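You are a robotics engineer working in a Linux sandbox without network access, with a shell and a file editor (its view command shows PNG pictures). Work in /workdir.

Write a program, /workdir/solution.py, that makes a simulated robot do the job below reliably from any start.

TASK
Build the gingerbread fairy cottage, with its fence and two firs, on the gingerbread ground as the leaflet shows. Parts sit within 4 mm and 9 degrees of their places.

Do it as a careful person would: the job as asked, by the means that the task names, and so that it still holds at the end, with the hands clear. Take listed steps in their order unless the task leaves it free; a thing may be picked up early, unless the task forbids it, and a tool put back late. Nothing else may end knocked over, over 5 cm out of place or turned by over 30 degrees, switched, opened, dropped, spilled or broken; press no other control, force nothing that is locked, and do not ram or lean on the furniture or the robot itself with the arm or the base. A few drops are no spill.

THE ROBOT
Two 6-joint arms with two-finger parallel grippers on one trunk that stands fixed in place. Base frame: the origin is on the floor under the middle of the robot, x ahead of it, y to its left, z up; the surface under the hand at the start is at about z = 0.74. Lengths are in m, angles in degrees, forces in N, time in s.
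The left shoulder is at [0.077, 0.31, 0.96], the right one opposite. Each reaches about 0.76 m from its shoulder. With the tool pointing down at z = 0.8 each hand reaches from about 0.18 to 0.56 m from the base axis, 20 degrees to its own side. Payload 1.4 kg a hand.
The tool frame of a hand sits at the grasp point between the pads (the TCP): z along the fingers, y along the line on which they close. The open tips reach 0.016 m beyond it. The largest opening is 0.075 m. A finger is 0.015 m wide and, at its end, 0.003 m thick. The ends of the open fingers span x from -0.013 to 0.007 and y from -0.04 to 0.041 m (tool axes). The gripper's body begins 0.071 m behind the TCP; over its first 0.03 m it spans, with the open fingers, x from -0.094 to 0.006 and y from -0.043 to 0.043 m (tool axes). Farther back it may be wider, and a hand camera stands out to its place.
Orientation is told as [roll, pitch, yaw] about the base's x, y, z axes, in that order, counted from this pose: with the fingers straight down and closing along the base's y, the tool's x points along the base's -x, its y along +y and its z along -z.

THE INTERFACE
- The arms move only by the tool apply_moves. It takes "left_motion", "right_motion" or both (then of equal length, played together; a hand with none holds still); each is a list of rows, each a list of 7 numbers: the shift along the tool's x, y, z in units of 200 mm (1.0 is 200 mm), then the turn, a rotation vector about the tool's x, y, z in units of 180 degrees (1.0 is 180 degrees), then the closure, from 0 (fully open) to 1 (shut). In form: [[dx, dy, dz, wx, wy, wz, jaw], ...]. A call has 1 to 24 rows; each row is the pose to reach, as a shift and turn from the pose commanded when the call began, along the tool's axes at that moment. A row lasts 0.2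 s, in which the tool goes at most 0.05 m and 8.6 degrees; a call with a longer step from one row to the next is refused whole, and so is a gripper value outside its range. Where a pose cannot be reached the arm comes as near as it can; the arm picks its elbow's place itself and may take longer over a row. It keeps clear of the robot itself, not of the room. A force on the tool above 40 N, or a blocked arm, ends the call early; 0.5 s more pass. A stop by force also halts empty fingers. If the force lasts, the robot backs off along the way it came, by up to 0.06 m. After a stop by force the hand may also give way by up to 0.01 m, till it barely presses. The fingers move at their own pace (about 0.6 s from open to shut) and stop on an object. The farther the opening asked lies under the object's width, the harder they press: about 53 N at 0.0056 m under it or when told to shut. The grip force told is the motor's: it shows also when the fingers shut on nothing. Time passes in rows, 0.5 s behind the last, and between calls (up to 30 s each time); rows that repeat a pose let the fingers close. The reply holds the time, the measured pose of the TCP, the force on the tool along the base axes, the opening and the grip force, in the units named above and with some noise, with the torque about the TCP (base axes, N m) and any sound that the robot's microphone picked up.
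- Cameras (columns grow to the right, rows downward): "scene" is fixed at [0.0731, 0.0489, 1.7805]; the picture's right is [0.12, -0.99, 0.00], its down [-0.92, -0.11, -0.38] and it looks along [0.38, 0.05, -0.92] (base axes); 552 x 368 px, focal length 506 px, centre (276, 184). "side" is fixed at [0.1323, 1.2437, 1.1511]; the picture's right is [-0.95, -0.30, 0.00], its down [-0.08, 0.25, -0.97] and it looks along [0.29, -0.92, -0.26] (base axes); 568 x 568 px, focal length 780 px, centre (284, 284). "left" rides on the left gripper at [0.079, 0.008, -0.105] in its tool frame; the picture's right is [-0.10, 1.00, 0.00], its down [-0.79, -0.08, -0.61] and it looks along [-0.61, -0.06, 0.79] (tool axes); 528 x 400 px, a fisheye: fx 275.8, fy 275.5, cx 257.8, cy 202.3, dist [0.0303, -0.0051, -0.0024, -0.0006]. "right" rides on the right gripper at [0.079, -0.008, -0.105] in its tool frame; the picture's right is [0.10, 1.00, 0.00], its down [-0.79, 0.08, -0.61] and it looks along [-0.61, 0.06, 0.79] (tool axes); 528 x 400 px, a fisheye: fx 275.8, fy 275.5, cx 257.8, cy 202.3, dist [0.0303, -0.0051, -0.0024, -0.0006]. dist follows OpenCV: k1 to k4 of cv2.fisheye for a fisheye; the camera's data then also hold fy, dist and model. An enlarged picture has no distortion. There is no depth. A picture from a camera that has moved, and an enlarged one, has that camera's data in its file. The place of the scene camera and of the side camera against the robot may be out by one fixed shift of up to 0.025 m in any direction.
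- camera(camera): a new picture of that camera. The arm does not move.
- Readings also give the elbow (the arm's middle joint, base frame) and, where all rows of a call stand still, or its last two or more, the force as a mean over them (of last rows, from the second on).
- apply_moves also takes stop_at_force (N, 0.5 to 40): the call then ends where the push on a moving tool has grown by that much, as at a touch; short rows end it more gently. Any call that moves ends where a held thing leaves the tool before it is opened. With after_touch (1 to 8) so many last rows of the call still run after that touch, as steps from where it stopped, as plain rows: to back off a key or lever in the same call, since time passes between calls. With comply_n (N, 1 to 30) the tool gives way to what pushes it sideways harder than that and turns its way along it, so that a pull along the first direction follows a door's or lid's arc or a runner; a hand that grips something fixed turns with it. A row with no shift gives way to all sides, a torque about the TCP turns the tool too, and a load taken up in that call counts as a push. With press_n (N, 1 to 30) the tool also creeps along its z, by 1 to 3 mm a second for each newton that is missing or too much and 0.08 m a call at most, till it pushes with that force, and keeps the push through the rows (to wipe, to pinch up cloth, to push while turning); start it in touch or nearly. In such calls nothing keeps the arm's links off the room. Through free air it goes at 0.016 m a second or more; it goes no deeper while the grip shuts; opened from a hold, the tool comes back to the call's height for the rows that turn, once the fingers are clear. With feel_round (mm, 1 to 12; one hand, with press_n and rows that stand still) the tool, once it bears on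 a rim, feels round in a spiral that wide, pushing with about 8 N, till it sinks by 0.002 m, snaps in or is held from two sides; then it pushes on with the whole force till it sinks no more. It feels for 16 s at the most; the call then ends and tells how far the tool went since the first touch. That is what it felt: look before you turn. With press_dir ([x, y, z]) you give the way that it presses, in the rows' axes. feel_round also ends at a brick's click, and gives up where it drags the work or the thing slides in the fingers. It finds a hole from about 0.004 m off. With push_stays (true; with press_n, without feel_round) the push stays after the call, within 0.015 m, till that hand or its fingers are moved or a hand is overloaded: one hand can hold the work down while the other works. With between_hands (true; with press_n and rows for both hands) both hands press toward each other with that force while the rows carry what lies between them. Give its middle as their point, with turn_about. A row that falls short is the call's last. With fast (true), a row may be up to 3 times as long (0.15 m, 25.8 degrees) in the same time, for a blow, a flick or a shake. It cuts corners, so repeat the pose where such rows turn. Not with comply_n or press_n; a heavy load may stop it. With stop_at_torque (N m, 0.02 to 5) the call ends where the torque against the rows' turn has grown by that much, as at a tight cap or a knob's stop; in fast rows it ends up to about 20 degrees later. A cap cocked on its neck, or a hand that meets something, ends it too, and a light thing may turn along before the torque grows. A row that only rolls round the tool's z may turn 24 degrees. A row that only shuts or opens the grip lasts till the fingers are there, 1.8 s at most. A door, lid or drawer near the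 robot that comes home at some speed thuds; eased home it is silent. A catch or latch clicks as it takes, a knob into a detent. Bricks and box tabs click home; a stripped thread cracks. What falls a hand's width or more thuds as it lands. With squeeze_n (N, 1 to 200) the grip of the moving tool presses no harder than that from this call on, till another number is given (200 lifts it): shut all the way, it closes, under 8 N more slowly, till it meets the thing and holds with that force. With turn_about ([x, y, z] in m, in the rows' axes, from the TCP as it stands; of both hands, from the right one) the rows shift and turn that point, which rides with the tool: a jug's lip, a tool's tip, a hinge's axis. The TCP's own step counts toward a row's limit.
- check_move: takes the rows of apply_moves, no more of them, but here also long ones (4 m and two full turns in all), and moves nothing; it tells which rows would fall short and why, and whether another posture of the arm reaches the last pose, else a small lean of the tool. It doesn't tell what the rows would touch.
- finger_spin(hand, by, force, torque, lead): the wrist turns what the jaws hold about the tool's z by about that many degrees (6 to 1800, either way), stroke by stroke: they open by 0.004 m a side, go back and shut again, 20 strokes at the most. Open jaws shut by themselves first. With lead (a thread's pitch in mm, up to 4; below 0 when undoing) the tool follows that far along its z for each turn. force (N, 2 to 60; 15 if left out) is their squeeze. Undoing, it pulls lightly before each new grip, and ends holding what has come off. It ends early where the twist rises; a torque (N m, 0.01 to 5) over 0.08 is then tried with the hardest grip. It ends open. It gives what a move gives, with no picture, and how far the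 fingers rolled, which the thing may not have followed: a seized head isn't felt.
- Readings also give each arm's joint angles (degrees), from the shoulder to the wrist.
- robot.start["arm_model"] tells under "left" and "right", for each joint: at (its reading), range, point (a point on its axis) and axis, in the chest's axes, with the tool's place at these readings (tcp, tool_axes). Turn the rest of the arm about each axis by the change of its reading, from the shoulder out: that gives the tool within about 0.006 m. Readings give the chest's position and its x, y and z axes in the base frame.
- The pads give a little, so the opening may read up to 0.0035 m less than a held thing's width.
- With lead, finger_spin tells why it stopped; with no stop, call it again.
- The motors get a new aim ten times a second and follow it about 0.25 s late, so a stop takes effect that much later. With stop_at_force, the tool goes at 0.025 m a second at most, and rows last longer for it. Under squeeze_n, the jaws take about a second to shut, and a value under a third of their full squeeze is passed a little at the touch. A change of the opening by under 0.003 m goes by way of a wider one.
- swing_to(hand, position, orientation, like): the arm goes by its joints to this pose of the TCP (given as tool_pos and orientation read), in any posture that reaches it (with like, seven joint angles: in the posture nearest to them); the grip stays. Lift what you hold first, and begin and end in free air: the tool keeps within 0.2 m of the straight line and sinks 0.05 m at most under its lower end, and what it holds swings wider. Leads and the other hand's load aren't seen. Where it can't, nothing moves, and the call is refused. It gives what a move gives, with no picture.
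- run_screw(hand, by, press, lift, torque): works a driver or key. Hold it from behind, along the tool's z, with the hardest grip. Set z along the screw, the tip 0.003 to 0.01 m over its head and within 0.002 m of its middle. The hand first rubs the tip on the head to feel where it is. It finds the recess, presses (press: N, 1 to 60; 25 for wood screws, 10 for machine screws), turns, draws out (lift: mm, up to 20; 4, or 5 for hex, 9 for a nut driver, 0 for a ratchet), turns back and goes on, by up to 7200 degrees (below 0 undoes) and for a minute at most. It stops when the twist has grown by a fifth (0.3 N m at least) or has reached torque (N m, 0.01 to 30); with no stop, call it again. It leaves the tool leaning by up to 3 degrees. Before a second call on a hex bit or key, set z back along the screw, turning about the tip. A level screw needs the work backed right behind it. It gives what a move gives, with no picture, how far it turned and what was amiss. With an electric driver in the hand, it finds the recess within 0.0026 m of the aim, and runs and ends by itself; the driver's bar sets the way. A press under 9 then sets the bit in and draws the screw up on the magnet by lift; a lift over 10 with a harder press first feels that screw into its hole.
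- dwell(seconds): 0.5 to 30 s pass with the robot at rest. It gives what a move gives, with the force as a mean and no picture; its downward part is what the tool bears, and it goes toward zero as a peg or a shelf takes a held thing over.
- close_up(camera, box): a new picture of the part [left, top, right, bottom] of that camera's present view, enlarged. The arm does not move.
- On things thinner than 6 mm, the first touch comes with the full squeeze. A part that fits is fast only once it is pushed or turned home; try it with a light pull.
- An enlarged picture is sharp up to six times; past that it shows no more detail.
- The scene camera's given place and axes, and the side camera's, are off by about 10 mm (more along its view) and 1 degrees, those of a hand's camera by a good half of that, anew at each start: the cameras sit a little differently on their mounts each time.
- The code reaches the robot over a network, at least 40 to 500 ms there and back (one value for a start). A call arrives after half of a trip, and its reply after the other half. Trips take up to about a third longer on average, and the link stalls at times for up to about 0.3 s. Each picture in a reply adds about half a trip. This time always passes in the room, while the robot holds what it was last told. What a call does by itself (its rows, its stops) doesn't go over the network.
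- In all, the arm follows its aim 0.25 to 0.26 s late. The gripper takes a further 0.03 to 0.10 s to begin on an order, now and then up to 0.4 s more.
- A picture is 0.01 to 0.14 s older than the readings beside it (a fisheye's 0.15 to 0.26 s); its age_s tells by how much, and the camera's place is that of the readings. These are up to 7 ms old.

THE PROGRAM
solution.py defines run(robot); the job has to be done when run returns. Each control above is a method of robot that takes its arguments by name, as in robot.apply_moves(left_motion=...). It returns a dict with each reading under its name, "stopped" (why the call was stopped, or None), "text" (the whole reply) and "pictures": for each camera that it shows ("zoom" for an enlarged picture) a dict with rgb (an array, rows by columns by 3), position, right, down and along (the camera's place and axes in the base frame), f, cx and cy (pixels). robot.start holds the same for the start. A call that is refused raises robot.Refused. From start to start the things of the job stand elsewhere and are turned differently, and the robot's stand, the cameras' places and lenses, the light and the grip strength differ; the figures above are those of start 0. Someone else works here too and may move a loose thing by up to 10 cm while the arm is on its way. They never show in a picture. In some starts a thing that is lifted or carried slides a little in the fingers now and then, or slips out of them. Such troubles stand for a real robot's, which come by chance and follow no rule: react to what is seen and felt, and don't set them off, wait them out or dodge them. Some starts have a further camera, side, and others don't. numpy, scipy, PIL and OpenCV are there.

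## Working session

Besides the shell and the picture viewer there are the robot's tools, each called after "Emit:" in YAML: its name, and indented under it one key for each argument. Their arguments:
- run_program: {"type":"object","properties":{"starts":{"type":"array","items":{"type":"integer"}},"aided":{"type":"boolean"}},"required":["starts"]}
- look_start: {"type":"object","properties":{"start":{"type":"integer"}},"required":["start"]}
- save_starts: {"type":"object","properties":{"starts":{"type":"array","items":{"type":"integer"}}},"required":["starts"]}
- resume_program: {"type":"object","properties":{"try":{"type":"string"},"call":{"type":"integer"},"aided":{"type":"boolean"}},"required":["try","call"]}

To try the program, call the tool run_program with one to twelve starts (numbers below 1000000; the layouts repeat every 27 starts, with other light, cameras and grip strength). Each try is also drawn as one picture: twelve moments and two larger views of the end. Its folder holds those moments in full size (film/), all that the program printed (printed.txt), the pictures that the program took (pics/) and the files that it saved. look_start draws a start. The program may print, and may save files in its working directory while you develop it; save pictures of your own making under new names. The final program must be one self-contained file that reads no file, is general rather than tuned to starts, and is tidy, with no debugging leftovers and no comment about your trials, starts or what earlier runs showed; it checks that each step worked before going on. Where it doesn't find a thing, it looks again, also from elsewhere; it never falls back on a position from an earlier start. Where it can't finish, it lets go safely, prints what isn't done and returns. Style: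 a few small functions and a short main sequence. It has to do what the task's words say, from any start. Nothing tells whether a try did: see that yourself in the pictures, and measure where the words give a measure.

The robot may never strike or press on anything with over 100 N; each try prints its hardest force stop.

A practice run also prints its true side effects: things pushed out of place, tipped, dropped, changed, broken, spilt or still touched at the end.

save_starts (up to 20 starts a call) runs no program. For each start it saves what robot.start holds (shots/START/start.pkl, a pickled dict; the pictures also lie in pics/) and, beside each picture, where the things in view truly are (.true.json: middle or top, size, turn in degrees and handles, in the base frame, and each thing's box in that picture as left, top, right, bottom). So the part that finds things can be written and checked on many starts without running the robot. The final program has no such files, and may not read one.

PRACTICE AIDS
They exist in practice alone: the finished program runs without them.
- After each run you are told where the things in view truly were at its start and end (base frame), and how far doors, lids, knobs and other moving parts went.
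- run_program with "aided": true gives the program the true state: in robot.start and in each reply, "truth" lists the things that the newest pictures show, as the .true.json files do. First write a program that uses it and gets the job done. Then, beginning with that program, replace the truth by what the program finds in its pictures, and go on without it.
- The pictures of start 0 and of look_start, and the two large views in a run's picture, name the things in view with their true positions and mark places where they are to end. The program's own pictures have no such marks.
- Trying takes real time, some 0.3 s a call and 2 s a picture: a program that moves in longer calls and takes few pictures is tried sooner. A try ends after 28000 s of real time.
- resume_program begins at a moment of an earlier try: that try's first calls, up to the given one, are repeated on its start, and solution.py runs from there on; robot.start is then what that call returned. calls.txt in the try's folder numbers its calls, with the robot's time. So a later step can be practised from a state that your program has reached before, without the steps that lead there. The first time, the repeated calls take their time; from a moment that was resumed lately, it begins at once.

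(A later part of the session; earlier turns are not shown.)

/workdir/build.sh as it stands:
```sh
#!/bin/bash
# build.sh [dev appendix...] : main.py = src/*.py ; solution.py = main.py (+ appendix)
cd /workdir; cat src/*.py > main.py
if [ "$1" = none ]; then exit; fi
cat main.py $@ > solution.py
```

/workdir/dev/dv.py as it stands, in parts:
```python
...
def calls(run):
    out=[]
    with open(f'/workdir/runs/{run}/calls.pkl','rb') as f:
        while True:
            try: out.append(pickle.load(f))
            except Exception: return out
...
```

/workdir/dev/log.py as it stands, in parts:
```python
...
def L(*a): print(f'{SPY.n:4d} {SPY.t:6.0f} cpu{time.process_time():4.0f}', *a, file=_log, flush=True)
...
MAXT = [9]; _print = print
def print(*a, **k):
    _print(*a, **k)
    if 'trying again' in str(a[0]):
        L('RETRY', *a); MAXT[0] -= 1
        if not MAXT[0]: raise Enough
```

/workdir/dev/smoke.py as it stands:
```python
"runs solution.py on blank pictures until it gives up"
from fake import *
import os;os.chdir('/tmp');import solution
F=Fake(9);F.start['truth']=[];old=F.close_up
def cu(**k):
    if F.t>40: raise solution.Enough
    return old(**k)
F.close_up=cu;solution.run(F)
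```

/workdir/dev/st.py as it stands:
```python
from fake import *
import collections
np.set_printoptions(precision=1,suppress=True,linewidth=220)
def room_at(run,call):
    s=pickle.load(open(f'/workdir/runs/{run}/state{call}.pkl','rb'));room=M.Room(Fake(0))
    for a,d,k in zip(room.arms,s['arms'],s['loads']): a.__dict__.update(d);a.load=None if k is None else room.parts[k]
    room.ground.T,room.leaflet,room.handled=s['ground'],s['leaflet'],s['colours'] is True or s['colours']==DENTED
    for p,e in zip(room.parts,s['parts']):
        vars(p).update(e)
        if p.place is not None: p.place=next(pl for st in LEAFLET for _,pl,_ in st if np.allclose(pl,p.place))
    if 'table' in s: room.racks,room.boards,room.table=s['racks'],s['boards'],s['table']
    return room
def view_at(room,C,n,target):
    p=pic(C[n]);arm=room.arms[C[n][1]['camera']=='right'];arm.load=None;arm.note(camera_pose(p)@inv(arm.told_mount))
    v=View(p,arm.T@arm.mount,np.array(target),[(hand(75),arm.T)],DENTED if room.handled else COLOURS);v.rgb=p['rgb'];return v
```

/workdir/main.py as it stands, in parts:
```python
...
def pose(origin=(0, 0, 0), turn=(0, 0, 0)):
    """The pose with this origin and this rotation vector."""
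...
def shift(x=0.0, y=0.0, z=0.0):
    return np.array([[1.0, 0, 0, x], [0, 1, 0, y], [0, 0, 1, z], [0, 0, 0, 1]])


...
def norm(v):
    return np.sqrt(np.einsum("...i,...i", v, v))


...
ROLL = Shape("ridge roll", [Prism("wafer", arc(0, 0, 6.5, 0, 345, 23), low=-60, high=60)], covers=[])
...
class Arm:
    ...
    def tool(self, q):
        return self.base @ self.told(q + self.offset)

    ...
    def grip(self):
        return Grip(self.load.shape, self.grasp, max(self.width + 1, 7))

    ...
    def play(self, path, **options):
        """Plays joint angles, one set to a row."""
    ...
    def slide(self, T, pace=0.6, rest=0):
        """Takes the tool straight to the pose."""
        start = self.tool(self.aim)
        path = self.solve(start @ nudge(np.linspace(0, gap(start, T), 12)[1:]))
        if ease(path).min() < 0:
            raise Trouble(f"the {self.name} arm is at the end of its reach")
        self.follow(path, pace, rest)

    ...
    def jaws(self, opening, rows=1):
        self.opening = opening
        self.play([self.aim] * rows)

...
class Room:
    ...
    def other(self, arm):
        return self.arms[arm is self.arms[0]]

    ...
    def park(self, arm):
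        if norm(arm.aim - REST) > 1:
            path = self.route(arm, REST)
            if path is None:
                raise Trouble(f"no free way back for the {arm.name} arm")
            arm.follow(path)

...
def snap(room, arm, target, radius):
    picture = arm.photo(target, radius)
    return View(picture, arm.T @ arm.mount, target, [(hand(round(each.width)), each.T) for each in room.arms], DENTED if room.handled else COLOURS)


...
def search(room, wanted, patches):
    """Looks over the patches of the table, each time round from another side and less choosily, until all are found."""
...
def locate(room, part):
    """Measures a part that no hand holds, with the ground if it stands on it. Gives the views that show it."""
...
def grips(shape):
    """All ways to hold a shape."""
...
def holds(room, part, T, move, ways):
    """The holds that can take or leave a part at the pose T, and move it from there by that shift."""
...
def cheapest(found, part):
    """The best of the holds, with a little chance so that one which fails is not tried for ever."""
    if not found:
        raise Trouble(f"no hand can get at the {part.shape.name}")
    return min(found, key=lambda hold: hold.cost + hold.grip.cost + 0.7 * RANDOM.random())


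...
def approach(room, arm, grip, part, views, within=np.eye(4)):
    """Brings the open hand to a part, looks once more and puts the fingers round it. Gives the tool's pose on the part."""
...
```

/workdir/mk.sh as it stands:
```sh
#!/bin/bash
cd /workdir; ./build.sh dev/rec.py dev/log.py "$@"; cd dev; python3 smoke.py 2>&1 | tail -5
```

```bash
cd /workdir && cat > dev/t61.py <<'E'
import re,glob,sys,collections
num=lambda s:[float(x) for x in re.findall(r'-?\d+\.?\d*',s)]
for f in sorted(sum([glob.glob(f'/workdir/runs/{r}_*/log.txt') for r in sys.argv[2:]],[])):
    part=None;out=''
    for l in open(f):
        if ' plan ' in l and 'tips' in l:
            name=l.split(' plan ')[1].split('  ')[0];lastplan=l.strip().rstrip(';').split(';')[-1]
        if 'clasp' in l and sys.argv[1] in name:
            z=num(lastplan.split(' z ')[1])[:3];out+=f"\n {f[14:25]} {name[:4]} {re.search('(left|right) w[0-9]+',lastplan).group()} z{z[0]:.1f},{z[2]:.1f} {l.split()[-2]}:"
        if 'stroke' in l and 'load' in l: g=num(l.split('load')[1]);st=g
        if 'start_in' in l and 'TROUBLE' not in l and sys.argv[1] in name:
            h=num(l.split('start_in')[1]);out+=f" {'IN' if 'True' in l else 'x'}({st[2]:.1f}|{h[3]:.0f})"
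        if 'push_home' in l and sys.argv[1] in name: out+=' home' if 'True' in l else ' stuck'
        if 'slipped' in l and 'RETRY' in l and sys.argv[1] in name: out+=' SLIP'
    print(out,end='')
print()
E
python3 dev/t61.py gable 024 026
```

```text
 024_start2/ door left w73 z0.0,0.6 69.9: IN(-0.5|2) stuck x(-0.1|4) IN(-0.5|6) stuck x(1.7|6) x(0.9|6) IN(-2.6|-0) stuck SLIP
 024_start2/ door left w73 z0.0,0.3 68.9: IN(-0.7|-2) home
 024_start2/ wind left w73 z0.0,0.7 68.7: IN(-0.5|2) home
 024_start27 door left w73 z0.0,0.5 0.2:
 024_start27 door left w73 z0.0,0.2 72.6: SLIP
 024_start27 door left w73 z0.0,-0.7 70.7: IN(1.9|4) home
 024_start27 wind left w73 z0.0,-0.6 68.6: IN(1.0|1) home
 024_start28 door left w73 z0.0,-0.5 67.9: IN(1.6|1) home
 024_start28 wind left w73 z0.0,0.6 68.5: x(1.5|4) x(1.1|6) x(2.1|6) x(-0.7|6) x(0.3|6) x(0.3|6) x(2.2|6) IN(-3.9|3) home
 024_start34 door left w73 z0.0,0.5 70.0: x(3.0|3) x(2.1|6) x(2.5|6) SLIP
 024_start34 door left w73 z0.0,0.2 70.3: SLIP
 024_start34 wind left w73 z0.0,-0.6 67.7: IN(1.2|0) home
 024_start4/ door left w73 z0.0,-0.7 70.8: IN(0.9|6) home
 024_start4/ wind left w73 z0.0,-0.7 68.9: IN(1.6|6) home
 026_start10 door left w73 z0.0,0.3 67.9: IN(-0.9|5) home
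 026_start10 wind left w73 z0.0,0.6 69.1: x(1.9|-5) x(1.8|-1) x(-0.1|3) x(0.8|7) x(-0.6|8) x(-0.4|9) x(0.3|8) x(1.6|3) x(1.1|6) x(-0.8|9) x(1.9|-0) x(0.6|-0) x(-0.0|-0) x(1.6|-0)
 026_start10 wind left w73 z0.0,0.5 42.6:
 026_start10 wind left w73 z0.0,0.6 69.5: x(2.2|0) x(-0.3|5) x(1.5|9) x(-0.3|8) x(0.9|8) x(0.6|8) x(0.7|9) x(3.6|2) x(-0.1|-0) x(0.6|-0) x(0.1|-0) x(0.7|-0) IN(-6.0|0) home IN(-2.5|0) home
 026_start10 wind left w73 z0.0,-0.3 43.6:
 026_start10 wind left w73 z0.0,0.3 68.4: IN(-0.7|0) home
 026_start13 door left w73 z0.0,-0.5 68.8: IN(1.3|2) home
 026_start13 wind left w73 z0.0,-0.6 67.9: x(-3.3|1) x(-0.2|-4) x(-1.2|-9) x(-8.1|-8) x(4.3|-6) SLIP
 026_start13 wind right w73 z0.0,0.7 43.3: SLIP
 026_start13 wind right w73 z0.0,-0.7 42.3:
 026_start13 wind right w73 z0.0,-0.7 66.9:
 026_start2/ wind right w73 z0.0,-0.7 10.2:
 026_start2/ door left w73 z0.0,0.6 68.3: x(-1.0|-4) x(3.5|-3) x(-0.4|-0) x(-0.3|1) x(-0.9|2) x(-0.2|2) x(0.1|3) IN(0.4|2) home
 026_start2/ wind left w73 z0.0,0.7 69.1: SLIP
 026_start2/ wind left w73 z0.0,0.5 42.2:
 026_start2/ wind left w73 z0.0,0.5 67.2: IN(-1.0|-0) home
 026_start3/ door left w73 z0.0,-0.5 68.4: x(-2.6|1) x(-5.7|-5) x(-0.9|-9) x(0.7|-8) x(-0.7|-8) x(-0.1|-8) x(-2.5|1) x(-3.8|1) x(-1.9|0) x(-0.4|0) x(-0.8|0) x(-0.8|0) x(-0.4|0) IN(4.5|-1) home
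 026_start3/ door left w73 z0.0,0.3 14.4:
 026_start3/ door left w73 z0.0,0.3 70.5: IN(-0.5|2) home
 026_start3/ wind left w73 z0.0,-0.7 68.5: x(-4.2|6) x(-0.9|1) x(0.2|-4) x(-1.6|-8) x(-0.8|0) x(-0.5|0) x(-3.6|0) x(-3.0|1) x(-0.0|0) x(-0.7|0) x(-0.2|0) x(-0.6|0) x(-0.2|0)
 026_start3/ wind right w7 z0.3,0.0 5.1: IN(0.8|0) home
 026_start34 door left w73 z0.0,-0.5 69.1: IN(0.9|1) stuck IN(-0.0|1) home
 026_start34 wind left w73 z0.0,0.6 69.0: x(4.6|-2) x(-1.2|3) x(0.3|8) x(1.3|8) x(0.5|8) x(0.9|9) x(-0.5|8) IN(-3.3|0) home IN(-1.9|0) home
 026_start4/ door left w73 z0.0,0.7 68.2: IN(-1.8|-3) home
 026_start4/ wind left w73 z0.0,0.7 68.6: SLIP
 026_start4/ wind left w73 z0.0,0.6 68.3: x(2.3|-2) x(0.0|3) x(0.1|7) x(0.3|9) x(0.8|9) IN(-1.8|9) stuck x(2.5|-2) x(1.8|2) x(-0.6|7) x(1.7|-0) x(0.2|-0) x(0.8|-0) x(1.1|-0)
 026_start4/ wind left w73 z0.0,0.5 43.6:
 026_start4/ wind left w73 z0.0,0.5 69.1: IN(-1.5|1) home
 026_start6/ door left w73 z0.0,-0.3 69.2: IN(2.8|1) home
 026_start6/ wind left w73 z0.0,0.5 68.8: IN(-1.8|-2) home
 026_start8/ door left w73 z0.0,-0.3 69.2: IN(0.5|2) home
 026_start8/ wind left w73 z0.0,-0.5 67.9: IN(-2.1|2) home
```

```bash
cd /workdir/dev && cat > t62.py <<'E'
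from st import *
for run in sys.argv[1:]:
    C=calls(run)
    for i,(n,kw,d) in enumerate(C):
        if 'squeeze_n' in kw:
            h='left' if 'left_motion' in kw else 'right';op=75*(1-kw[h+'_motion'][0][6])
            if d['stopped'] or d[h+'_finger_force']<2 or op<10 and op>5:
                nxt=[f"{C[j][2][h+'_width']*1e3:.1f}/{C[j][2][h+'_finger_force']}" for j in range(i+1,i+4) if h+'_width' in C[j][2]]
                print(run[4:],i,h[0],f"from {[C[j][2][h+'_width'] for j in range(i) if h+'_width' in C[j][2]][-1]*1e3:.1f} op {op:.1f} -> {d[h+'_width']*1e3:.1f}/{d[h+'_finger_force']}",(d['stopped'] or '')[:60],nxt)
E
python3 t62.py 026_start13 026_start8 026_start2 026_start10 026_start4 026_start3 026_start6; python3 - <<'E'
from st import *
C=calls('026_start13');print(C[97][2]['text'][:900])
E
```

```text
start13 97 l from 25.2 op 9.7 -> 12.9/0.1 stopped in row 5 (left hand): the held thing left the tool;  ['10.2/0.9', '10.2/0.6', '10.2/1.1']
start13 100 l from 10.2 op 9.7 -> 10.2/1.1  ['10.2/1.3', '17.0/0.1', '50.1/0.2']
start13 113 l from 25.1 op 9.7 -> 12.9/1.4 stopped in row 5 (left hand): the held thing left the tool;  ['9.8/1.3', '9.8/1.5', '9.8/1.0']
start13 116 l from 9.8 op 9.7 -> 9.8/1.0  ['9.8/1.1', '17.8/0.1', '50.6/0.1']
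start13 129 l from 25.1 op 9.7 -> 10.3/0.2  ['10.3/0.0', '17.1/0.1', '50.2/0.1']
start13 146 r from 25.2 op 9.7 -> 9.3/2.5  ['9.3/1.9', '9.3/2.2', '9.3/2.2']
start8 96 r from 24.4 op 9.7 -> 12.5/4.9 stopped in row 8 (right hand): the held thing left the tool; ['9.4/1.6', '9.4/1.5', '9.4/2.6']
start8 99 r from 9.4 op 9.7 -> 9.4/2.6  ['9.4/2.4', '9.4/1.3', '9.4/1.7']
start8 286 r from 19.6 op 4.0 -> 4.2/0.7 stopped in row 8 (right hand): the held thing left the tool; ['5.7/0.1', '5.7/0.1', '5.7/0.0']
start8 289 r from 5.7 op 4.0 -> 5.7/0.0  ['5.7/0.1', '11.5/0.1', '50.7/0.0']
start8 389 r from 25.1 op 9.7 -> 9.5/7.4  ['9.5/6.8', '9.5/6.9', '9.5/6.1']
start8 428 l from 25.4 op 9.7 -> 10.0/3.8  ['10.0/3.2', '10.3/4.1', '10.3/4.1']
start8 469 l from 25.5 op 9.7 -> 13.4/0.1 stopped in row 8 (left hand): the held thing left the tool;  ['10.1/0.0', '10.1/0.0', '10.1/0.1']
start8 472 l from 10.1 op 9.7 -> 10.1/0.1  ['10.1/0.2', '17.1/0.1', '50.2/0.0']
start8 489 l from 25.2 op 9.7 -> 9.4/1.6  ['9.4/1.5', '9.4/1.2', '9.4/2.0']
start2 93 r from 25.2 op 9.7 -> 10.2/6.0  ['10.2/5.9', '10.2/6.2', '10.2/6.0']
start2 568 r from 24.8 op 9.7 -> 9.7/6.8 stopped in row 3 (right hand): the held thing left the tool; ['9.7/6.6', '9.7/6.9', '9.7/6.3']
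start2 571 r from 9.7 op 9.7 -> 9.7/6.3  ['9.7/6.9', '9.7/6.2', '9.7/6.8']
start2 594 l from 25.1 op 9.7 -> 9.2/5.0  ['9.2/5.1', '9.5/5.2', '9.5/6.1']
start2 701 l from 68.5 op 49.8 -> 50.1/0.0 stopped in row 8 (left hand): the held thing left the tool;  ['50.1/0.0', '50.1/0.0', '50.1/0.0']
start2 704 l from 50.1 op 49.8 -> 50.1/0.0  ['50.1/0.1', '60.5/0.0', '68.1/0.0']
start10 561 r from 19.1 op 4.0 -> 13.8/0.1 stopped in row 5 (right hand): the held thing left the tool; ['4.3/0.2', '4.3/0.0', '4.3/0.1']
start10 564 r from 4.3 op 4.0 -> 4.3/0.1  ['4.3/0.1', '10.8/0.0', '49.7/0.1']
start10 671 l from 19.6 op 4.0 -> 6.4/0.1 stopped in row 4 (left hand): the held thing left the tool;  ['3.9/0.6', '3.9/0.9', '3.9/0.8']
start10 674 l from 3.9 op 4.0 -> 3.9/0.8  ['3.9/0.7', '10.9/0.1', '50.1/0.1']
start10 692 l from 19.0 op 4.0 -> 4.7/0.0  ['4.7/0.1', '10.8/0.1', '49.9/0.0']
start4 118 l from 24.8 op 9.7 -> 10.4/5.5  ['10.4/6.1', '10.4/5.5', '10.4/6.0']
start3 589 r from 19.0 op 4.0 -> 8.8/0.0 stopped in row 7 (right hand): the held thing left the tool; ['4.4/16.6', '4.4/16.5', '4.4/16.5']
start3 705 r from 24.3 op 9.7 -> 9.7/8.0 stopped in row 3 (right hand): the held thing left the tool; ['9.7/7.8', '9.7/8.3', '9.7/8.3']
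start3 708 r from 9.7 op 9.7 -> 9.7/8.3  ['9.7/7.6', '9.7/8.3', '9.7/8.2']
start6 358 l from 24.9 op 9.7 -> 9.8/6.1  ['9.8/6.4', '9.8/6.1', '9.8/5.8']
t: 270.7
left_tool_pos: [0.3082, 0.0071, 0.7594]
left_orientation: [-1.1, 1.6, -60.7]
left_contact_force: [-2.6, 4.0, 0.7]
left_mean force: [0.17, -0.19, 0.4]
left_moment: [0.02, -0.03, -0.02]
left_width: 0.0129
left_finger_force: 0.1
left_joint angles: [50.5, 49.4, 0.0, 86.3, 46.1, 89.2, -10.1]
left_elbow: [0.2007, 0.1322, 1.1302]
right_tool_pos: [0.2609, -0.4701, 1.1064]
right_orientation: [-13.2, -21.5, -2.7]
right_contact_force: [0.7, -0.2, 0.8]
right_mean force: [0.41, 0.04, -0.45]
right_moment: [0.01, -0.02, 0.02]
right_width: 0.075
right_finger_force: 0.1
right_joint angles: [-35.4, -10.2, 0.0, 85.4, 79.8, 89.9, -30.2]
right_elbow: [0.0386, -0.2854, 1.2197]
left joints allow a turn about the tool's z of: [110.0, -130.0]
chest position: [0.0, 0.0001, 0.96]
chest axes: [[1.0, 0.0, 0.0], [0.0, 1.0, 0.0], [0.0, 0.0, 1.0]]
stopped in row 5 (left hand): the held thing left the tool; the
```

```bash
cd /workdir && cat > dev/exp26.py <<'E'
MAXT[0] = 99
def bring_near(room): pass
def assemble(room):
    def close(arm, pre, op, sq, rows=8):
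        stop = ''
        if pre: arm.opening = pre; arm.play([arm.aim] * 2, squeeze_n=200)
        arm.opening = op
        try: arm.play([arm.aim] * rows, squeeze_n=sq)
        except Trouble as e: stop = 'STOP'
        a = f'{arm.width:.1f}/{arm.squeeze:.1f}{stop}'
        return a
    def z(room, arm, part):
        snap(room, arm, part.centre, 70)
        return min(SPY.truth, key=lambda t: norm(np.array(t['centre']) * 1e3 - part.centre))['centre'][2] * 1e3
    def trial(part, ways, variants, wide, rise):
        try:
            views = locate(room, part)
            hold = cheapest(holds(room, part, part.T, 10 * Z, ways), part); arm = hold.arm
            room.park(room.other(arm))
            approach(room, arm, hold.grip, part, views)
        except Trouble as e: return L('EXP', part.shape.name, e)
        T = arm.tool(arm.aim); out = ''
        try:
            for k, v in enumerate(variants):
                out += f' {v}:' * (k == 0 or v != variants[k - 1]) + ' ' + close(arm, *v)
                if k == len(variants) - 1 or v != variants[k + 1]:
                    z0 = z(room, arm, part); arm.slide(shift(z=rise) @ T, pace=0.25, rest=2); out += f' up{z(room, arm, part) - z0:.0f}'; arm.slide(T, pace=0.25, rest=2)
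                arm.opening = wide; arm.play([arm.aim] * 2, squeeze_n=200)
        except Trouble as e: out += str(e)
        L('EXP', part.shape.name[:4], arm.name[0], out)
        arm.jaws(hold.grip.opening); arm.slide(T @ pose(hold.grip.out * 45))
    roll = next(p for p in room.parts if p.shape is ROLL)
    trial(roll, grips(ROLL), [v for v in [(14.5, 11.2, 200), (14, 10.6, 200), (13.5, 10, 200), (0, 0, 1, 14), (0, 0, 2, 12)] for _ in range(2)], 18, 10)
    V = [(9.2, 6, 200), (8.7, 5.5, 200), (0, 0, 1, 14), (0, 0, 2, 12), (8.3, 5, 200), (9, 0, 1, 10)]
    for k, n in enumerate((2, 4, 5, 9, 3, 10)):
        part = room.parts[n]
        trial(part, [g for g in grips(part.shape) if g.width == 7], [V[k]] * 3 + [V[0]] + [V[(k + 1) % 6]] * 2 + [V[0]], 19, 7)
E
./mk.sh dev/exp26.py
```

```text
end t=46 calls=17 cpu=3 built=0 
```

Emit:
run_program:
  starts: [6,38,13,35]
  aided: true

```text
start 6: the program ran to its end; ended at 701 s after 406 calls; force stops 0; side effects: hut ridge broken; picture: runs/027_start6/film.png
truly, at the start (base frame, m): gingerbread ground middle [0.402, 0.057, 0.751], turned -165.0 degrees; doorway gable middle [0.501, 0.368, 0.811], turned -77.0 degrees; window gable middle [0.55, 0.38, 0.811], turned -77.0 degrees; cottage door middle [0.429, -0.195, 0.775], turned -74.0 degrees; cottage fence middle [0.456, -0.288, 0.771], turned -74.0 degrees; cottage wall middle [0.4, 0.344, 0.776], turned -77.0 degrees; forked fir half middle [0.479, -0.19, 0.788], turned -74.0 degrees; pointed fir half middle [0.527, -0.176, 0.792], turned -74.0 degrees; cottage wall middle [0.448, 0.356, 0.776], turned -77.0 degrees; forked fir half middle [0.509, -0.29, 0.788], turned -74.0 degrees; pointed fir half middle [0.557, -0.276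, 0.792], turned -74.0 degrees; cottage roof middle [0.266, 0.437, 0.76], turned 2.0 degrees; cottage roof middle [0.27, 0.287, 0.76], turned 2.0 degrees; wafer ridge roll middle [0.364, -0.176, 0.747], turned -172.0 degrees; marble roof board middle [0.268, 0.362, 0.744], turned -88.0 degrees; moss brownie middle [0.338, -0.48, 0.758], turned -90.0 degrees
truly, at the end (base frame, m): gingerbread ground middle [0.402, 0.057, 0.751], turned -165.0 degrees; doorway gable middle [0.504, 0.369, 0.811], turned -76.0 degrees; window gable middle [0.553, 0.381, 0.811], turned -76.0 degrees; cottage door middle [0.426, -0.195, 0.775], turned -74.0 degrees; cottage fence middle [0.455, -0.29, 0.771], turned -74.0 degrees; cottage wall middle [0.399, 0.343, 0.776], turned -76.0 degrees; forked fir half middle [0.478, -0.192, 0.788], turned -74.0 degrees; pointed fir half middle [0.526, -0.177, 0.792], turned -74.0 degrees; cottage wall middle [0.443, 0.353, 0.776], turned -76.0 degrees; forked fir half middle [0.506, -0.291, 0.788], turned -73.0 degrees; pointed fir half middle [0.555, -0.277, 0.792], turned -74.0 degrees; cottage roof middle [0.266, 0.437, 0.76], turned 2.0 degrees; cottage roof middle [0.27, 0.287, 0.76], turned 2.0 degrees; wafer ridge roll middle [0.364, -0.174, 0.746], turned -172.0 degrees; moss brownie middle [0.338, -0.48, 0.758], turned -90.0 degrees; marble roof board middle [0.268, 0.362, 0.744], turned -88.0 degrees
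end t=701 calls=406 cpu=94 built=0

start 38: the program ran to its end; ended at 722 s after 401 calls; force stops 0; side effects: hut ridge broken; picture: runs/027_start38/film.png
truly, at the start (base frame, m): gingerbread ground middle [0.402, 0.006, 0.751], turned -91.0 degrees; doorway gable middle [0.424, 0.318, 0.811], turned -87.0 degrees; window gable middle [0.474, 0.321, 0.811], turned -87.0 degrees; cottage door middle [0.346, -0.228, 0.775], turned -91.0 degrees; cottage fence middle [0.344, -0.325, 0.771], turned -91.0 degrees; cottage wall middle [0.32, 0.312, 0.776], turned -87.0 degrees; forked fir half middle [0.396, -0.239, 0.788], turned -91.0 degrees; pointed fir half middle [0.446, -0.24, 0.792], turned -91.0 degrees; cottage wall middle [0.37, 0.315, 0.776], turned -87.0 degrees; forked fir half middle [0.394, -0.343, 0.788], turned -91.0 degrees; pointed fir half middle [0.444, -0.344, 0.792], turned -91.0 degrees; cottage roof middle [0.219, 0.42, 0.76], turned -1.0 degrees; cottage roof middle [0.215, 0.27, 0.76], turned -1.0 degrees; wafer ridge roll middle [0.665, -0.316, 0.746], turned -179.0 degrees; marble roof board middle [0.217, 0.345, 0.744], turned -91.0 degrees; marble wafer board middle [0.248, -0.28, 0.748], turned -90.0 degrees
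truly, at the end (base frame, m): gingerbread ground middle [0.402, 0.006, 0.751], turned -91.0 degrees; doorway gable middle [0.429, 0.318, 0.811], turned -87.0 degrees; window gable middle [0.478, 0.321, 0.811], turned -87.0 degrees; cottage door middle [0.343, -0.228, 0.775], turned -90.0 degrees; cottage fence middle [0.342, -0.325, 0.771], turned -91.0 degrees; cottage wall middle [0.319, 0.313, 0.776], turned -87.0 degrees; forked fir half middle [0.392, -0.238, 0.788], turned -91.0 degrees; pointed fir half middle [0.444, -0.24, 0.792], turned -91.0 degrees; cottage wall middle [0.371, 0.315, 0.776], turned -87.0 degrees; forked fir half middle [0.403, -0.344, 0.787], turned -91.0 degrees; pointed fir half middle [0.443, -0.344, 0.792], turned -91.0 degrees; cottage roof middle [0.219, 0.42, 0.76], turned -1.0 degrees; cottage roof middle [0.215, 0.27, 0.76], turned -1.0 degrees; wafer ridge roll middle [0.681, -0.315, 0.743], turned -179.0 degrees; moss brownie middle [0.288, -0.53, 0.758], turned -90.0 degrees; marble brownie board middle [0.348, -0.53, 0.744], turned -90.0 degrees
end t=722 calls=401 cpu=100 built=0

start 13: the program ran to its end; ended at 706 s after 348 calls; force stops 0; side effects: none; picture: runs/027_start13/film.png
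truly, at the start (base frame, m): gingerbread ground middle [0.514, 0.094, 0.751], turned -90.0 degrees; doorway gable middle [0.567, 0.422, 0.811], turned -87.0 degrees; window gable middle [0.617, 0.425, 0.811], turned -87.0 degrees; cottage door middle [0.452, -0.169, 0.775], turned -78.0 degrees; cottage fence middle [0.472, -0.264, 0.771], turned -78.0 degrees; cottage wall middle [0.463, 0.417, 0.776], turned -87.0 degrees; forked fir half middle [0.503, -0.168, 0.788], turned -78.0 degrees; pointed fir half middle [0.552, -0.158, 0.792], turned -78.0 degrees; cottage wall middle [0.513, 0.419, 0.776], turned -87.0 degrees; forked fir half middle [0.524, -0.27, 0.788], turned -78.0 degrees; pointed fir half middle [0.573, -0.26, 0.792], turned -78.0 degrees; cottage roof middle [0.338, 0.515, 0.76], turned 1.0 degrees; cottage roof middle [0.346, 0.344, 0.76], turned 6.0 degrees; wafer ridge roll middle [0.306, 0.001, 0.746], turned -151.0 degrees; marble roof board middle [0.339, 0.419, 0.744], turned -84.0 degrees; moss brownie middle [0.388, -0.43, 0.758], turned -90.0 degrees
truly, at the end (base frame, m): gingerbread ground middle [0.514, 0.094, 0.751], turned -90.0 degrees; doorway gable middle [0.568, 0.422, 0.811], turned -88.0 degrees; window gable middle [0.609, 0.424, 0.811], turned -88.0 degrees; cottage door middle [0.45, -0.169, 0.775], turned -78.0 degrees; cottage fence middle [0.468, -0.265, 0.771], turned -78.0 degrees; cottage wall middle [0.459, 0.418, 0.776], turned -87.0 degrees; forked fir half middle [0.486, -0.173, 0.785], turned -78.0 degrees; pointed fir half middle [0.549, -0.159, 0.792], turned -78.0 degrees; cottage wall middle [0.507, 0.418, 0.776], turned -88.0 degrees; forked fir half middle [0.522, -0.27, 0.788], turned -77.0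 degrees; pointed fir half middle [0.571, -0.26, 0.792], turned -78.0 degrees; cottage roof middle [0.338, 0.515, 0.76], turned 1.0 degrees; cottage roof middle [0.346, 0.344, 0.76], turned 6.0 degrees; wafer ridge roll middle [0.351, 0.052, 0.747], turned 55.0 degrees; moss brownie middle [0.388, -0.43, 0.758], turned -90.0 degrees; marble roof board middle [0.339, 0.419, 0.744], turned -84.0 degrees
end t=706 calls=348 cpu=98 built=0

start 35: the program ran to its end; ended at 706 s after 402 calls; force stops 0; side effects: hut ridge broken; picture: runs/027_start35/film.png
truly, at the start (base frame, m): gingerbread ground middle [0.476, 0.065, 0.751], turned -93.0 degrees; doorway gable middle [0.515, 0.381, 0.811], turned -100.0 degrees; window gable middle [0.564, 0.373, 0.811], turned -100.0 degrees; cottage door middle [0.476, -0.213, 0.775], turned -100.0 degrees; cottage fence middle [0.46, -0.308, 0.771], turned -100.0 degrees; cottage wall middle [0.412, 0.399, 0.776], turned -100.0 degrees; forked fir half middle [0.524, -0.231, 0.788], turned -100.0 degrees; pointed fir half middle [0.573, -0.239, 0.792], turned -100.0 degrees; cottage wall middle [0.461, 0.391, 0.776], turned -100.0 degrees; forked fir half middle [0.506, -0.333, 0.788], turned -100.0 degrees; pointed fir half middle [0.555, -0.342, 0.792], turned -100.0 degrees; cottage roof middle [0.284, 0.369, 0.76], turned -155.0 degrees; cottage roof middle [0.255, 0.217, 0.76], turned -176.0 degrees; wafer ridge roll middle [0.289, -0.143, 0.761], turned -78.0 degrees; moss brownie middle [0.338, -0.48, 0.758], turned -90.0 degrees; marble roof board middle [0.284, 0.331, 0.744], turned -91.0 degrees
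truly, at the end (base frame, m): gingerbread ground middle [0.476, 0.065, 0.751], turned -93.0 degrees; doorway gable middle [0.518, 0.381, 0.811], turned -100.0 degrees; window gable middle [0.568, 0.372, 0.811], turned -100.0 degrees; cottage door middle [0.471, -0.21, 0.775], turned -100.0 degrees; cottage fence middle [0.457, -0.309, 0.771], turned -100.0 degrees; cottage wall middle [0.41, 0.401, 0.776], turned -100.0 degrees; forked fir half middle [0.521, -0.23, 0.788], turned -100.0 degrees; pointed fir half middle [0.572, -0.239, 0.792], turned -100.0 degrees; cottage wall middle [0.459, 0.393, 0.776], turned -100.0 degrees; forked fir half middle [0.503, -0.333, 0.788], turned -100.0 degrees; pointed fir half middle [0.554, -0.342, 0.792], turned -100.0 degrees; cottage roof middle [0.284, 0.369, 0.76], turned -155.0 degrees; cottage roof middle [0.255, 0.217, 0.76], turned -176.0 degrees; wafer ridge roll middle [0.292, -0.142, 0.761], turned -78.0 degrees; moss brownie middle [0.338, -0.48, 0.758], turned -90.0 degrees; marble roof board middle [0.284, 0.331, 0.744], turned -91.0 degrees
end t=706 calls=402 cpu=97 built=0
```

```bash
cd /workdir; for s in 6 38 13 35; do echo == $s; grep -h EXP runs/027_start$s/log.txt | sed 's/.*EXP //; s/, /,/g'; done
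```

```text
== 6
ridg r  (14.5,11.2,200): 11.5/2.5STOP 11.3/1.6 up7 (14,10.6,200): 10.9/3.3 10.5/1.8STOP up7 (13.5,10,200): 9.8/3.9STOP 9.1/1.3STOP up8 (0,0,1,14): 10.0/2.4 6.4/5.3 up9 (0,0,2,12): 6.2/5.4 7.3/1.5 up8
wall l  (9.2,6,200): 6.6/3.8 6.7/3.4 5.9/0.8 7.1/0.0 up0 (8.7,5.5,200): 6.0/2.2 5.9/1.9 up3 (9.2,6,200): 5.9/1.4 up4
fenc r  (8.7,5.5,200): 6.9/7.5 5.7/3.0STOP 5.8/4.5 up2 (9.2,6,200): 6.1/0.2 up0 (0,0,1,14): 5.7/5.4 5.4/5.2 up5 (9.2,6,200): 5.7/1.6 up2
door r  (0,0,1,14): 5.6/5.8 4.8/5.2 4.9/5.4 up6 (9.2,6,200): 5.2/0.1 up2 (0,0,2,12): 4.8/3.1 4.7/2.7 up3 (9.2,6,200): 5.4/0.4 up0
fork r  (0,0,2,12): 5.3/5.6 5.7/5.8 5.6/5.9 up2 (9.2,6,200): 6.8/0.0 up0 (8.3,5,200): 5.4/5.2 5.6/7.0 up1 (9.2,6,200): 6.0/0.0 up0
wall l  (8.3,5,200): 5.5/2.5STOP 5.8/0.2 5.5/2.8 up6 (9.2,6,200): 6.4/0.1 up0 (9,0,1,10): 4.7/4.8 4.7/5.5 up4 (9.2,6,200): 6.0/0.1 up0
fork r  (9,0,1,10): 5.8/5.0 5.0/5.4 4.9/5.1 up2 (9.2,6,200): 6.2/0.0 6.1/0.0 5.9/0.1 6.7/0.0 up0
== 38
ridg r  (14.5,11.2,200): 10.7/0.1 10.7/0.0 up0 (14,10.6,200): 10.7/0.4 11.0/0.1 up0 (13.5,10,200): 9.2/1.0 10.2/0.2 up1 (0,0,1,14): 0.1/45.4 0.1/0.1 up0 (0,0,2,12): 0.3/45.5 0.0/0.0 up0
wall l  (9.2,6,200): 6.2/0.0 5.9/0.0 6.9/0.0 7.3/0.1 up0 (8.7,5.5,200): 5.8/0.0 5.2/1.9 up4 (9.2,6,200): 5.6/0.3 up3
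fenc r  (8.7,5.5,200): 6.2/0.0STOP 6.0/0.1 5.0/0.6 up4 (9.2,6,200): 6.6/0.0 up0 (0,0,1,14): 3.9/6.4 3.4/24.1 up5 (9.2,6,200): 5.2/0.1 up0
door r  (0,0,1,14): 6.3/5.7 6.2/5.8 6.2/5.8 up6 (9.2,6,200): 6.4/2.1 up5 (0,0,2,12): 5.8/6.7 6.0/6.6 up5 (9.2,6,200): 6.3/0.1 up0
fork r  (0,0,2,12): 5.2/5.8 5.4/4.0 5.1/6.2 up4 (9.2,6,200): 5.8/0.0 up0 (8.3,5,200): 5.3/1.7 5.4/0.3 up1 (9.2,6,200): 5.6/0.6 up0
wall l  (8.3,5,200): 6.3/9.6 6.4/10.6 5.2/1.2STOP up7 (9.2,6,200): 5.5/0.1 up0 (9,0,1,10): 3.4/5.4 3.9/4.8 up4 (9.2,6,200): 5.1/0.1 up0
fork r  (9,0,1,10): 6.5/5.1 6.4/6.3 6.1/6.1 up4 (9.2,6,200): 6.3/1.1 6.2/3.3 6.6/0.0 6.8/0.1 up0
== 13
ridge roll the ridge roll is no longer where it was
wall l  (9.2,6,200): 6.5/0.0 6.0/1.0 6.3/0.5 6.6/0.0 up0 (8.7,5.5,200): 5.7/4.7 6.1/3.2 up2 (9.2,6,200): 5.8/1.6 up0
fenc r  (8.7,5.5,200): 5.9/0.1STOP 5.5/2.5 6.2/0.1 up0 (9.2,6,200): 6.5/0.1 up0 (0,0,1,14): 5.4/4.7 5.4/5.2 up7 (9.2,6,200): 5.7/2.3 up4
door r  (0,0,1,14): 5.5/5.2 6.0/5.7 5.2/5.2 up6 (9.2,6,200): 6.7/0.0 up1 (0,0,2,12): 4.6/5.9 4.7/5.6 up4 (9.2,6,200): 6.1/0.1 up0
fork r  (0,0,2,12): 5.1/5.0 4.0/5.9 4.0/5.6 up2 (9.2,6,200): 5.7/0.1 up0 (8.3,5,200): 5.6/0.1 4.3/0.1 up0 (9.2,6,200): 6.4/0.0 up0
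wall l  (8.3,5,200): 6.4/9.9 5.3/2.7STOP 5.5/1.6 up3 (9.2,6,200): 5.6/0.8 up0 (9,0,1,10): 4.8/5.2 4.6/4.4 up1 (9.2,6,200): 6.5/0.1 up0
fork r  (9,0,1,10): 6.4/4.9 6.0/4.7 5.9/5.1 up5 (9.2,6,200): 6.5/0.1 6.1/0.1 6.8/0.0 6.4/2.7 up1
== 35
ridg r  (14.5,11.2,200): 11.6/1.7 11.5/1.5STOP up8 (14,10.6,200): 10.9/3.2 11.0/1.0 up0 (13.5,10,200): 10.3/0.0 10.1/0.1 up0 (0,0,1,14): 7.3/38.9 7.5/43.1 up4 (0,0,2,12): 7.2/37.7 8.1/6.0 up4the right arm was stopped: stopped in row 4 (right hand): the held thing left the tool; the commanded pose is now the measured one
wall l  (9.2,6,200): 6.3/0.0 6.6/0.1 6.2/0.1 5.1/1.5 up3 (8.7,5.5,200): 5.3/0.7 5.5/1.3 up3 (9.2,6,200): 5.5/0.0 up2
fenc r  (8.7,5.5,200): 5.5/0.0STOP 5.2/4.0 5.4/2.4 up2 (9.2,6,200): 5.4/1.4 up1 (0,0,1,14): 4.0/5.2 4.0/5.7 up5 (9.2,6,200): 5.5/0.0 up0
door r  (0,0,1,14): 5.1/5.2 4.6/5.9 4.4/5.8 up5 (9.2,6,200): 6.1/0.0 up0 (0,0,2,12): 3.9/20.7 4.7/6.4 up2 (9.2,6,200): 6.3/0.1 up0
fork r  (0,0,2,12): 5.3/6.1 5.3/6.9 5.5/6.4 up3 (9.2,6,200): 6.8/0.1 up0 (8.3,5,200): 5.8/0.0 5.3/0.1 up0 (9.2,6,200): 5.7/0.1 up0
wall l  (8.3,5,200): 5.0/2.5STOP 5.6/0.7 5.2/5.7 up1 (9.2,6,200): 6.5/0.0 up0 (9,0,1,10): 5.2/5.8 5.3/5.9 up6 (9.2,6,200): 6.1/0.3 up2
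fork r  (9,0,1,10): 4.0/5.5 3.6/20.3 3.8/5.6 up6 (9.2,6,200): 4.8/0.0 6.2/0.0 6.6/0.1 6.4/0.0 up0
```

```bash
cd /workdir && ls dev/exp*.py; grep -l "squeeze\|jaws" dev/exp*.py; for f in $(grep -l "squeeze_n" dev/exp*.py | grep -v "exp2[56]"); do echo "=== $f"; grep -n "squeeze_n\|jaws\|opening" $f | cut -c1-220 | head -14; done
```

```text
dev/exp1.py
dev/exp2.py
dev/exp24.py
dev/exp25.py
dev/exp26.py
dev/exp3.py
dev/exp4.py
dev/exp5.py
dev/exp6.py
dev/exp7.py
dev/exp8.py
dev/exp1.py
dev/exp2.py
dev/exp25.py
dev/exp26.py
dev/exp4.py
dev/exp5.py
dev/exp6.py
dev/exp7.py
dev/exp8.py
=== dev/exp4.py
10:                arm.jaws(hold.grip.width + 8); arm.jaws(hold.grip.width - d, squeeze_n=cap); out += f' {d}: {arm.width:.1f}({SPY.last[arm.name + "_finger_force"]:.0f})'
=== dev/exp5.py
9:def raw(arm, openings, **k):
10:    rows = [[0] * 6 + [1 - o / 75] for o in openings]; t = SPY.t
11:    r = arm.robot.apply_moves(**{arm.name + '_motion': rows}, **k); arm.opening = openings[-1]; arm.read(r)
16:               slow=[(lambda a, o=o: raw(a, [o] * 8, squeeze_n=6), o) for o in (6.5, 6.1, 6.1)],
17:               shut=[(lambda a, o=o: raw(a, [0] * 3, squeeze_n=o), o) for o in (5, 5, 7)])
31:                out += f' |{o}: {method(arm)}'; out += ' ' + raw(arm, [arm.opening] * 8)[:-4]; raw(arm, [19] * 6, squeeze_n=200)
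=== dev/exp7.py
13:        for _ in range(3): go(19, squeeze_n=200); t, w = go(0, squeeze_n=q); out.append(f"{t:.1f}s {w:.1f}/{SPY.last['left_finger_force']:.0f}")
17:        for _ in range(6): go(19, squeeze_n=200); t, w = go(6.1, squeeze_n=q); out.append(f"{t:.1f}s {w:.1f}")
=== dev/exp8.py
1:def raw(arm, openings, dz=0, **k):
2:    rows = [[0, 0, dz / 200, 0, 0, 0] + [1 - o / 75] for o in openings]
4:    r = arm.robot.apply_moves(**{arm.name + '_motion': rows}, **k); arm.opening = openings[-1]; arm.read(r)
23:                    raw(arm, [19], squeeze_n=200); stop = raw(arm, [0] * 8, squeeze_n=2 + k // 3 % 2 * 5); out += f" Q{2 + k // 3 % 2 * 5}:{arm.width * 10:.0f}/{arm.squeeze:.0f}{'!' * stop}"
24:                raw(arm, [19], squeeze_n=200)
```

```bash
cd /workdir && wc src/*.py
```

```text
   92   398  2811 src/10_geometry.py
  144   952  6887 src/20_shapes.py
   43   546  3672 src/25_parts.py
  231  1760 13206 src/30_vision.py
  219  1332 10518 src/40_arm.py
  173  1105  8645 src/50_room.py
  109   738  5810 src/60_look.py
  191  1242  9599 src/65_find.py
  196  1610 10949 src/70_grips.py
  472  2981 23316 src/80_work.py
 1870 12664 95413 total
```

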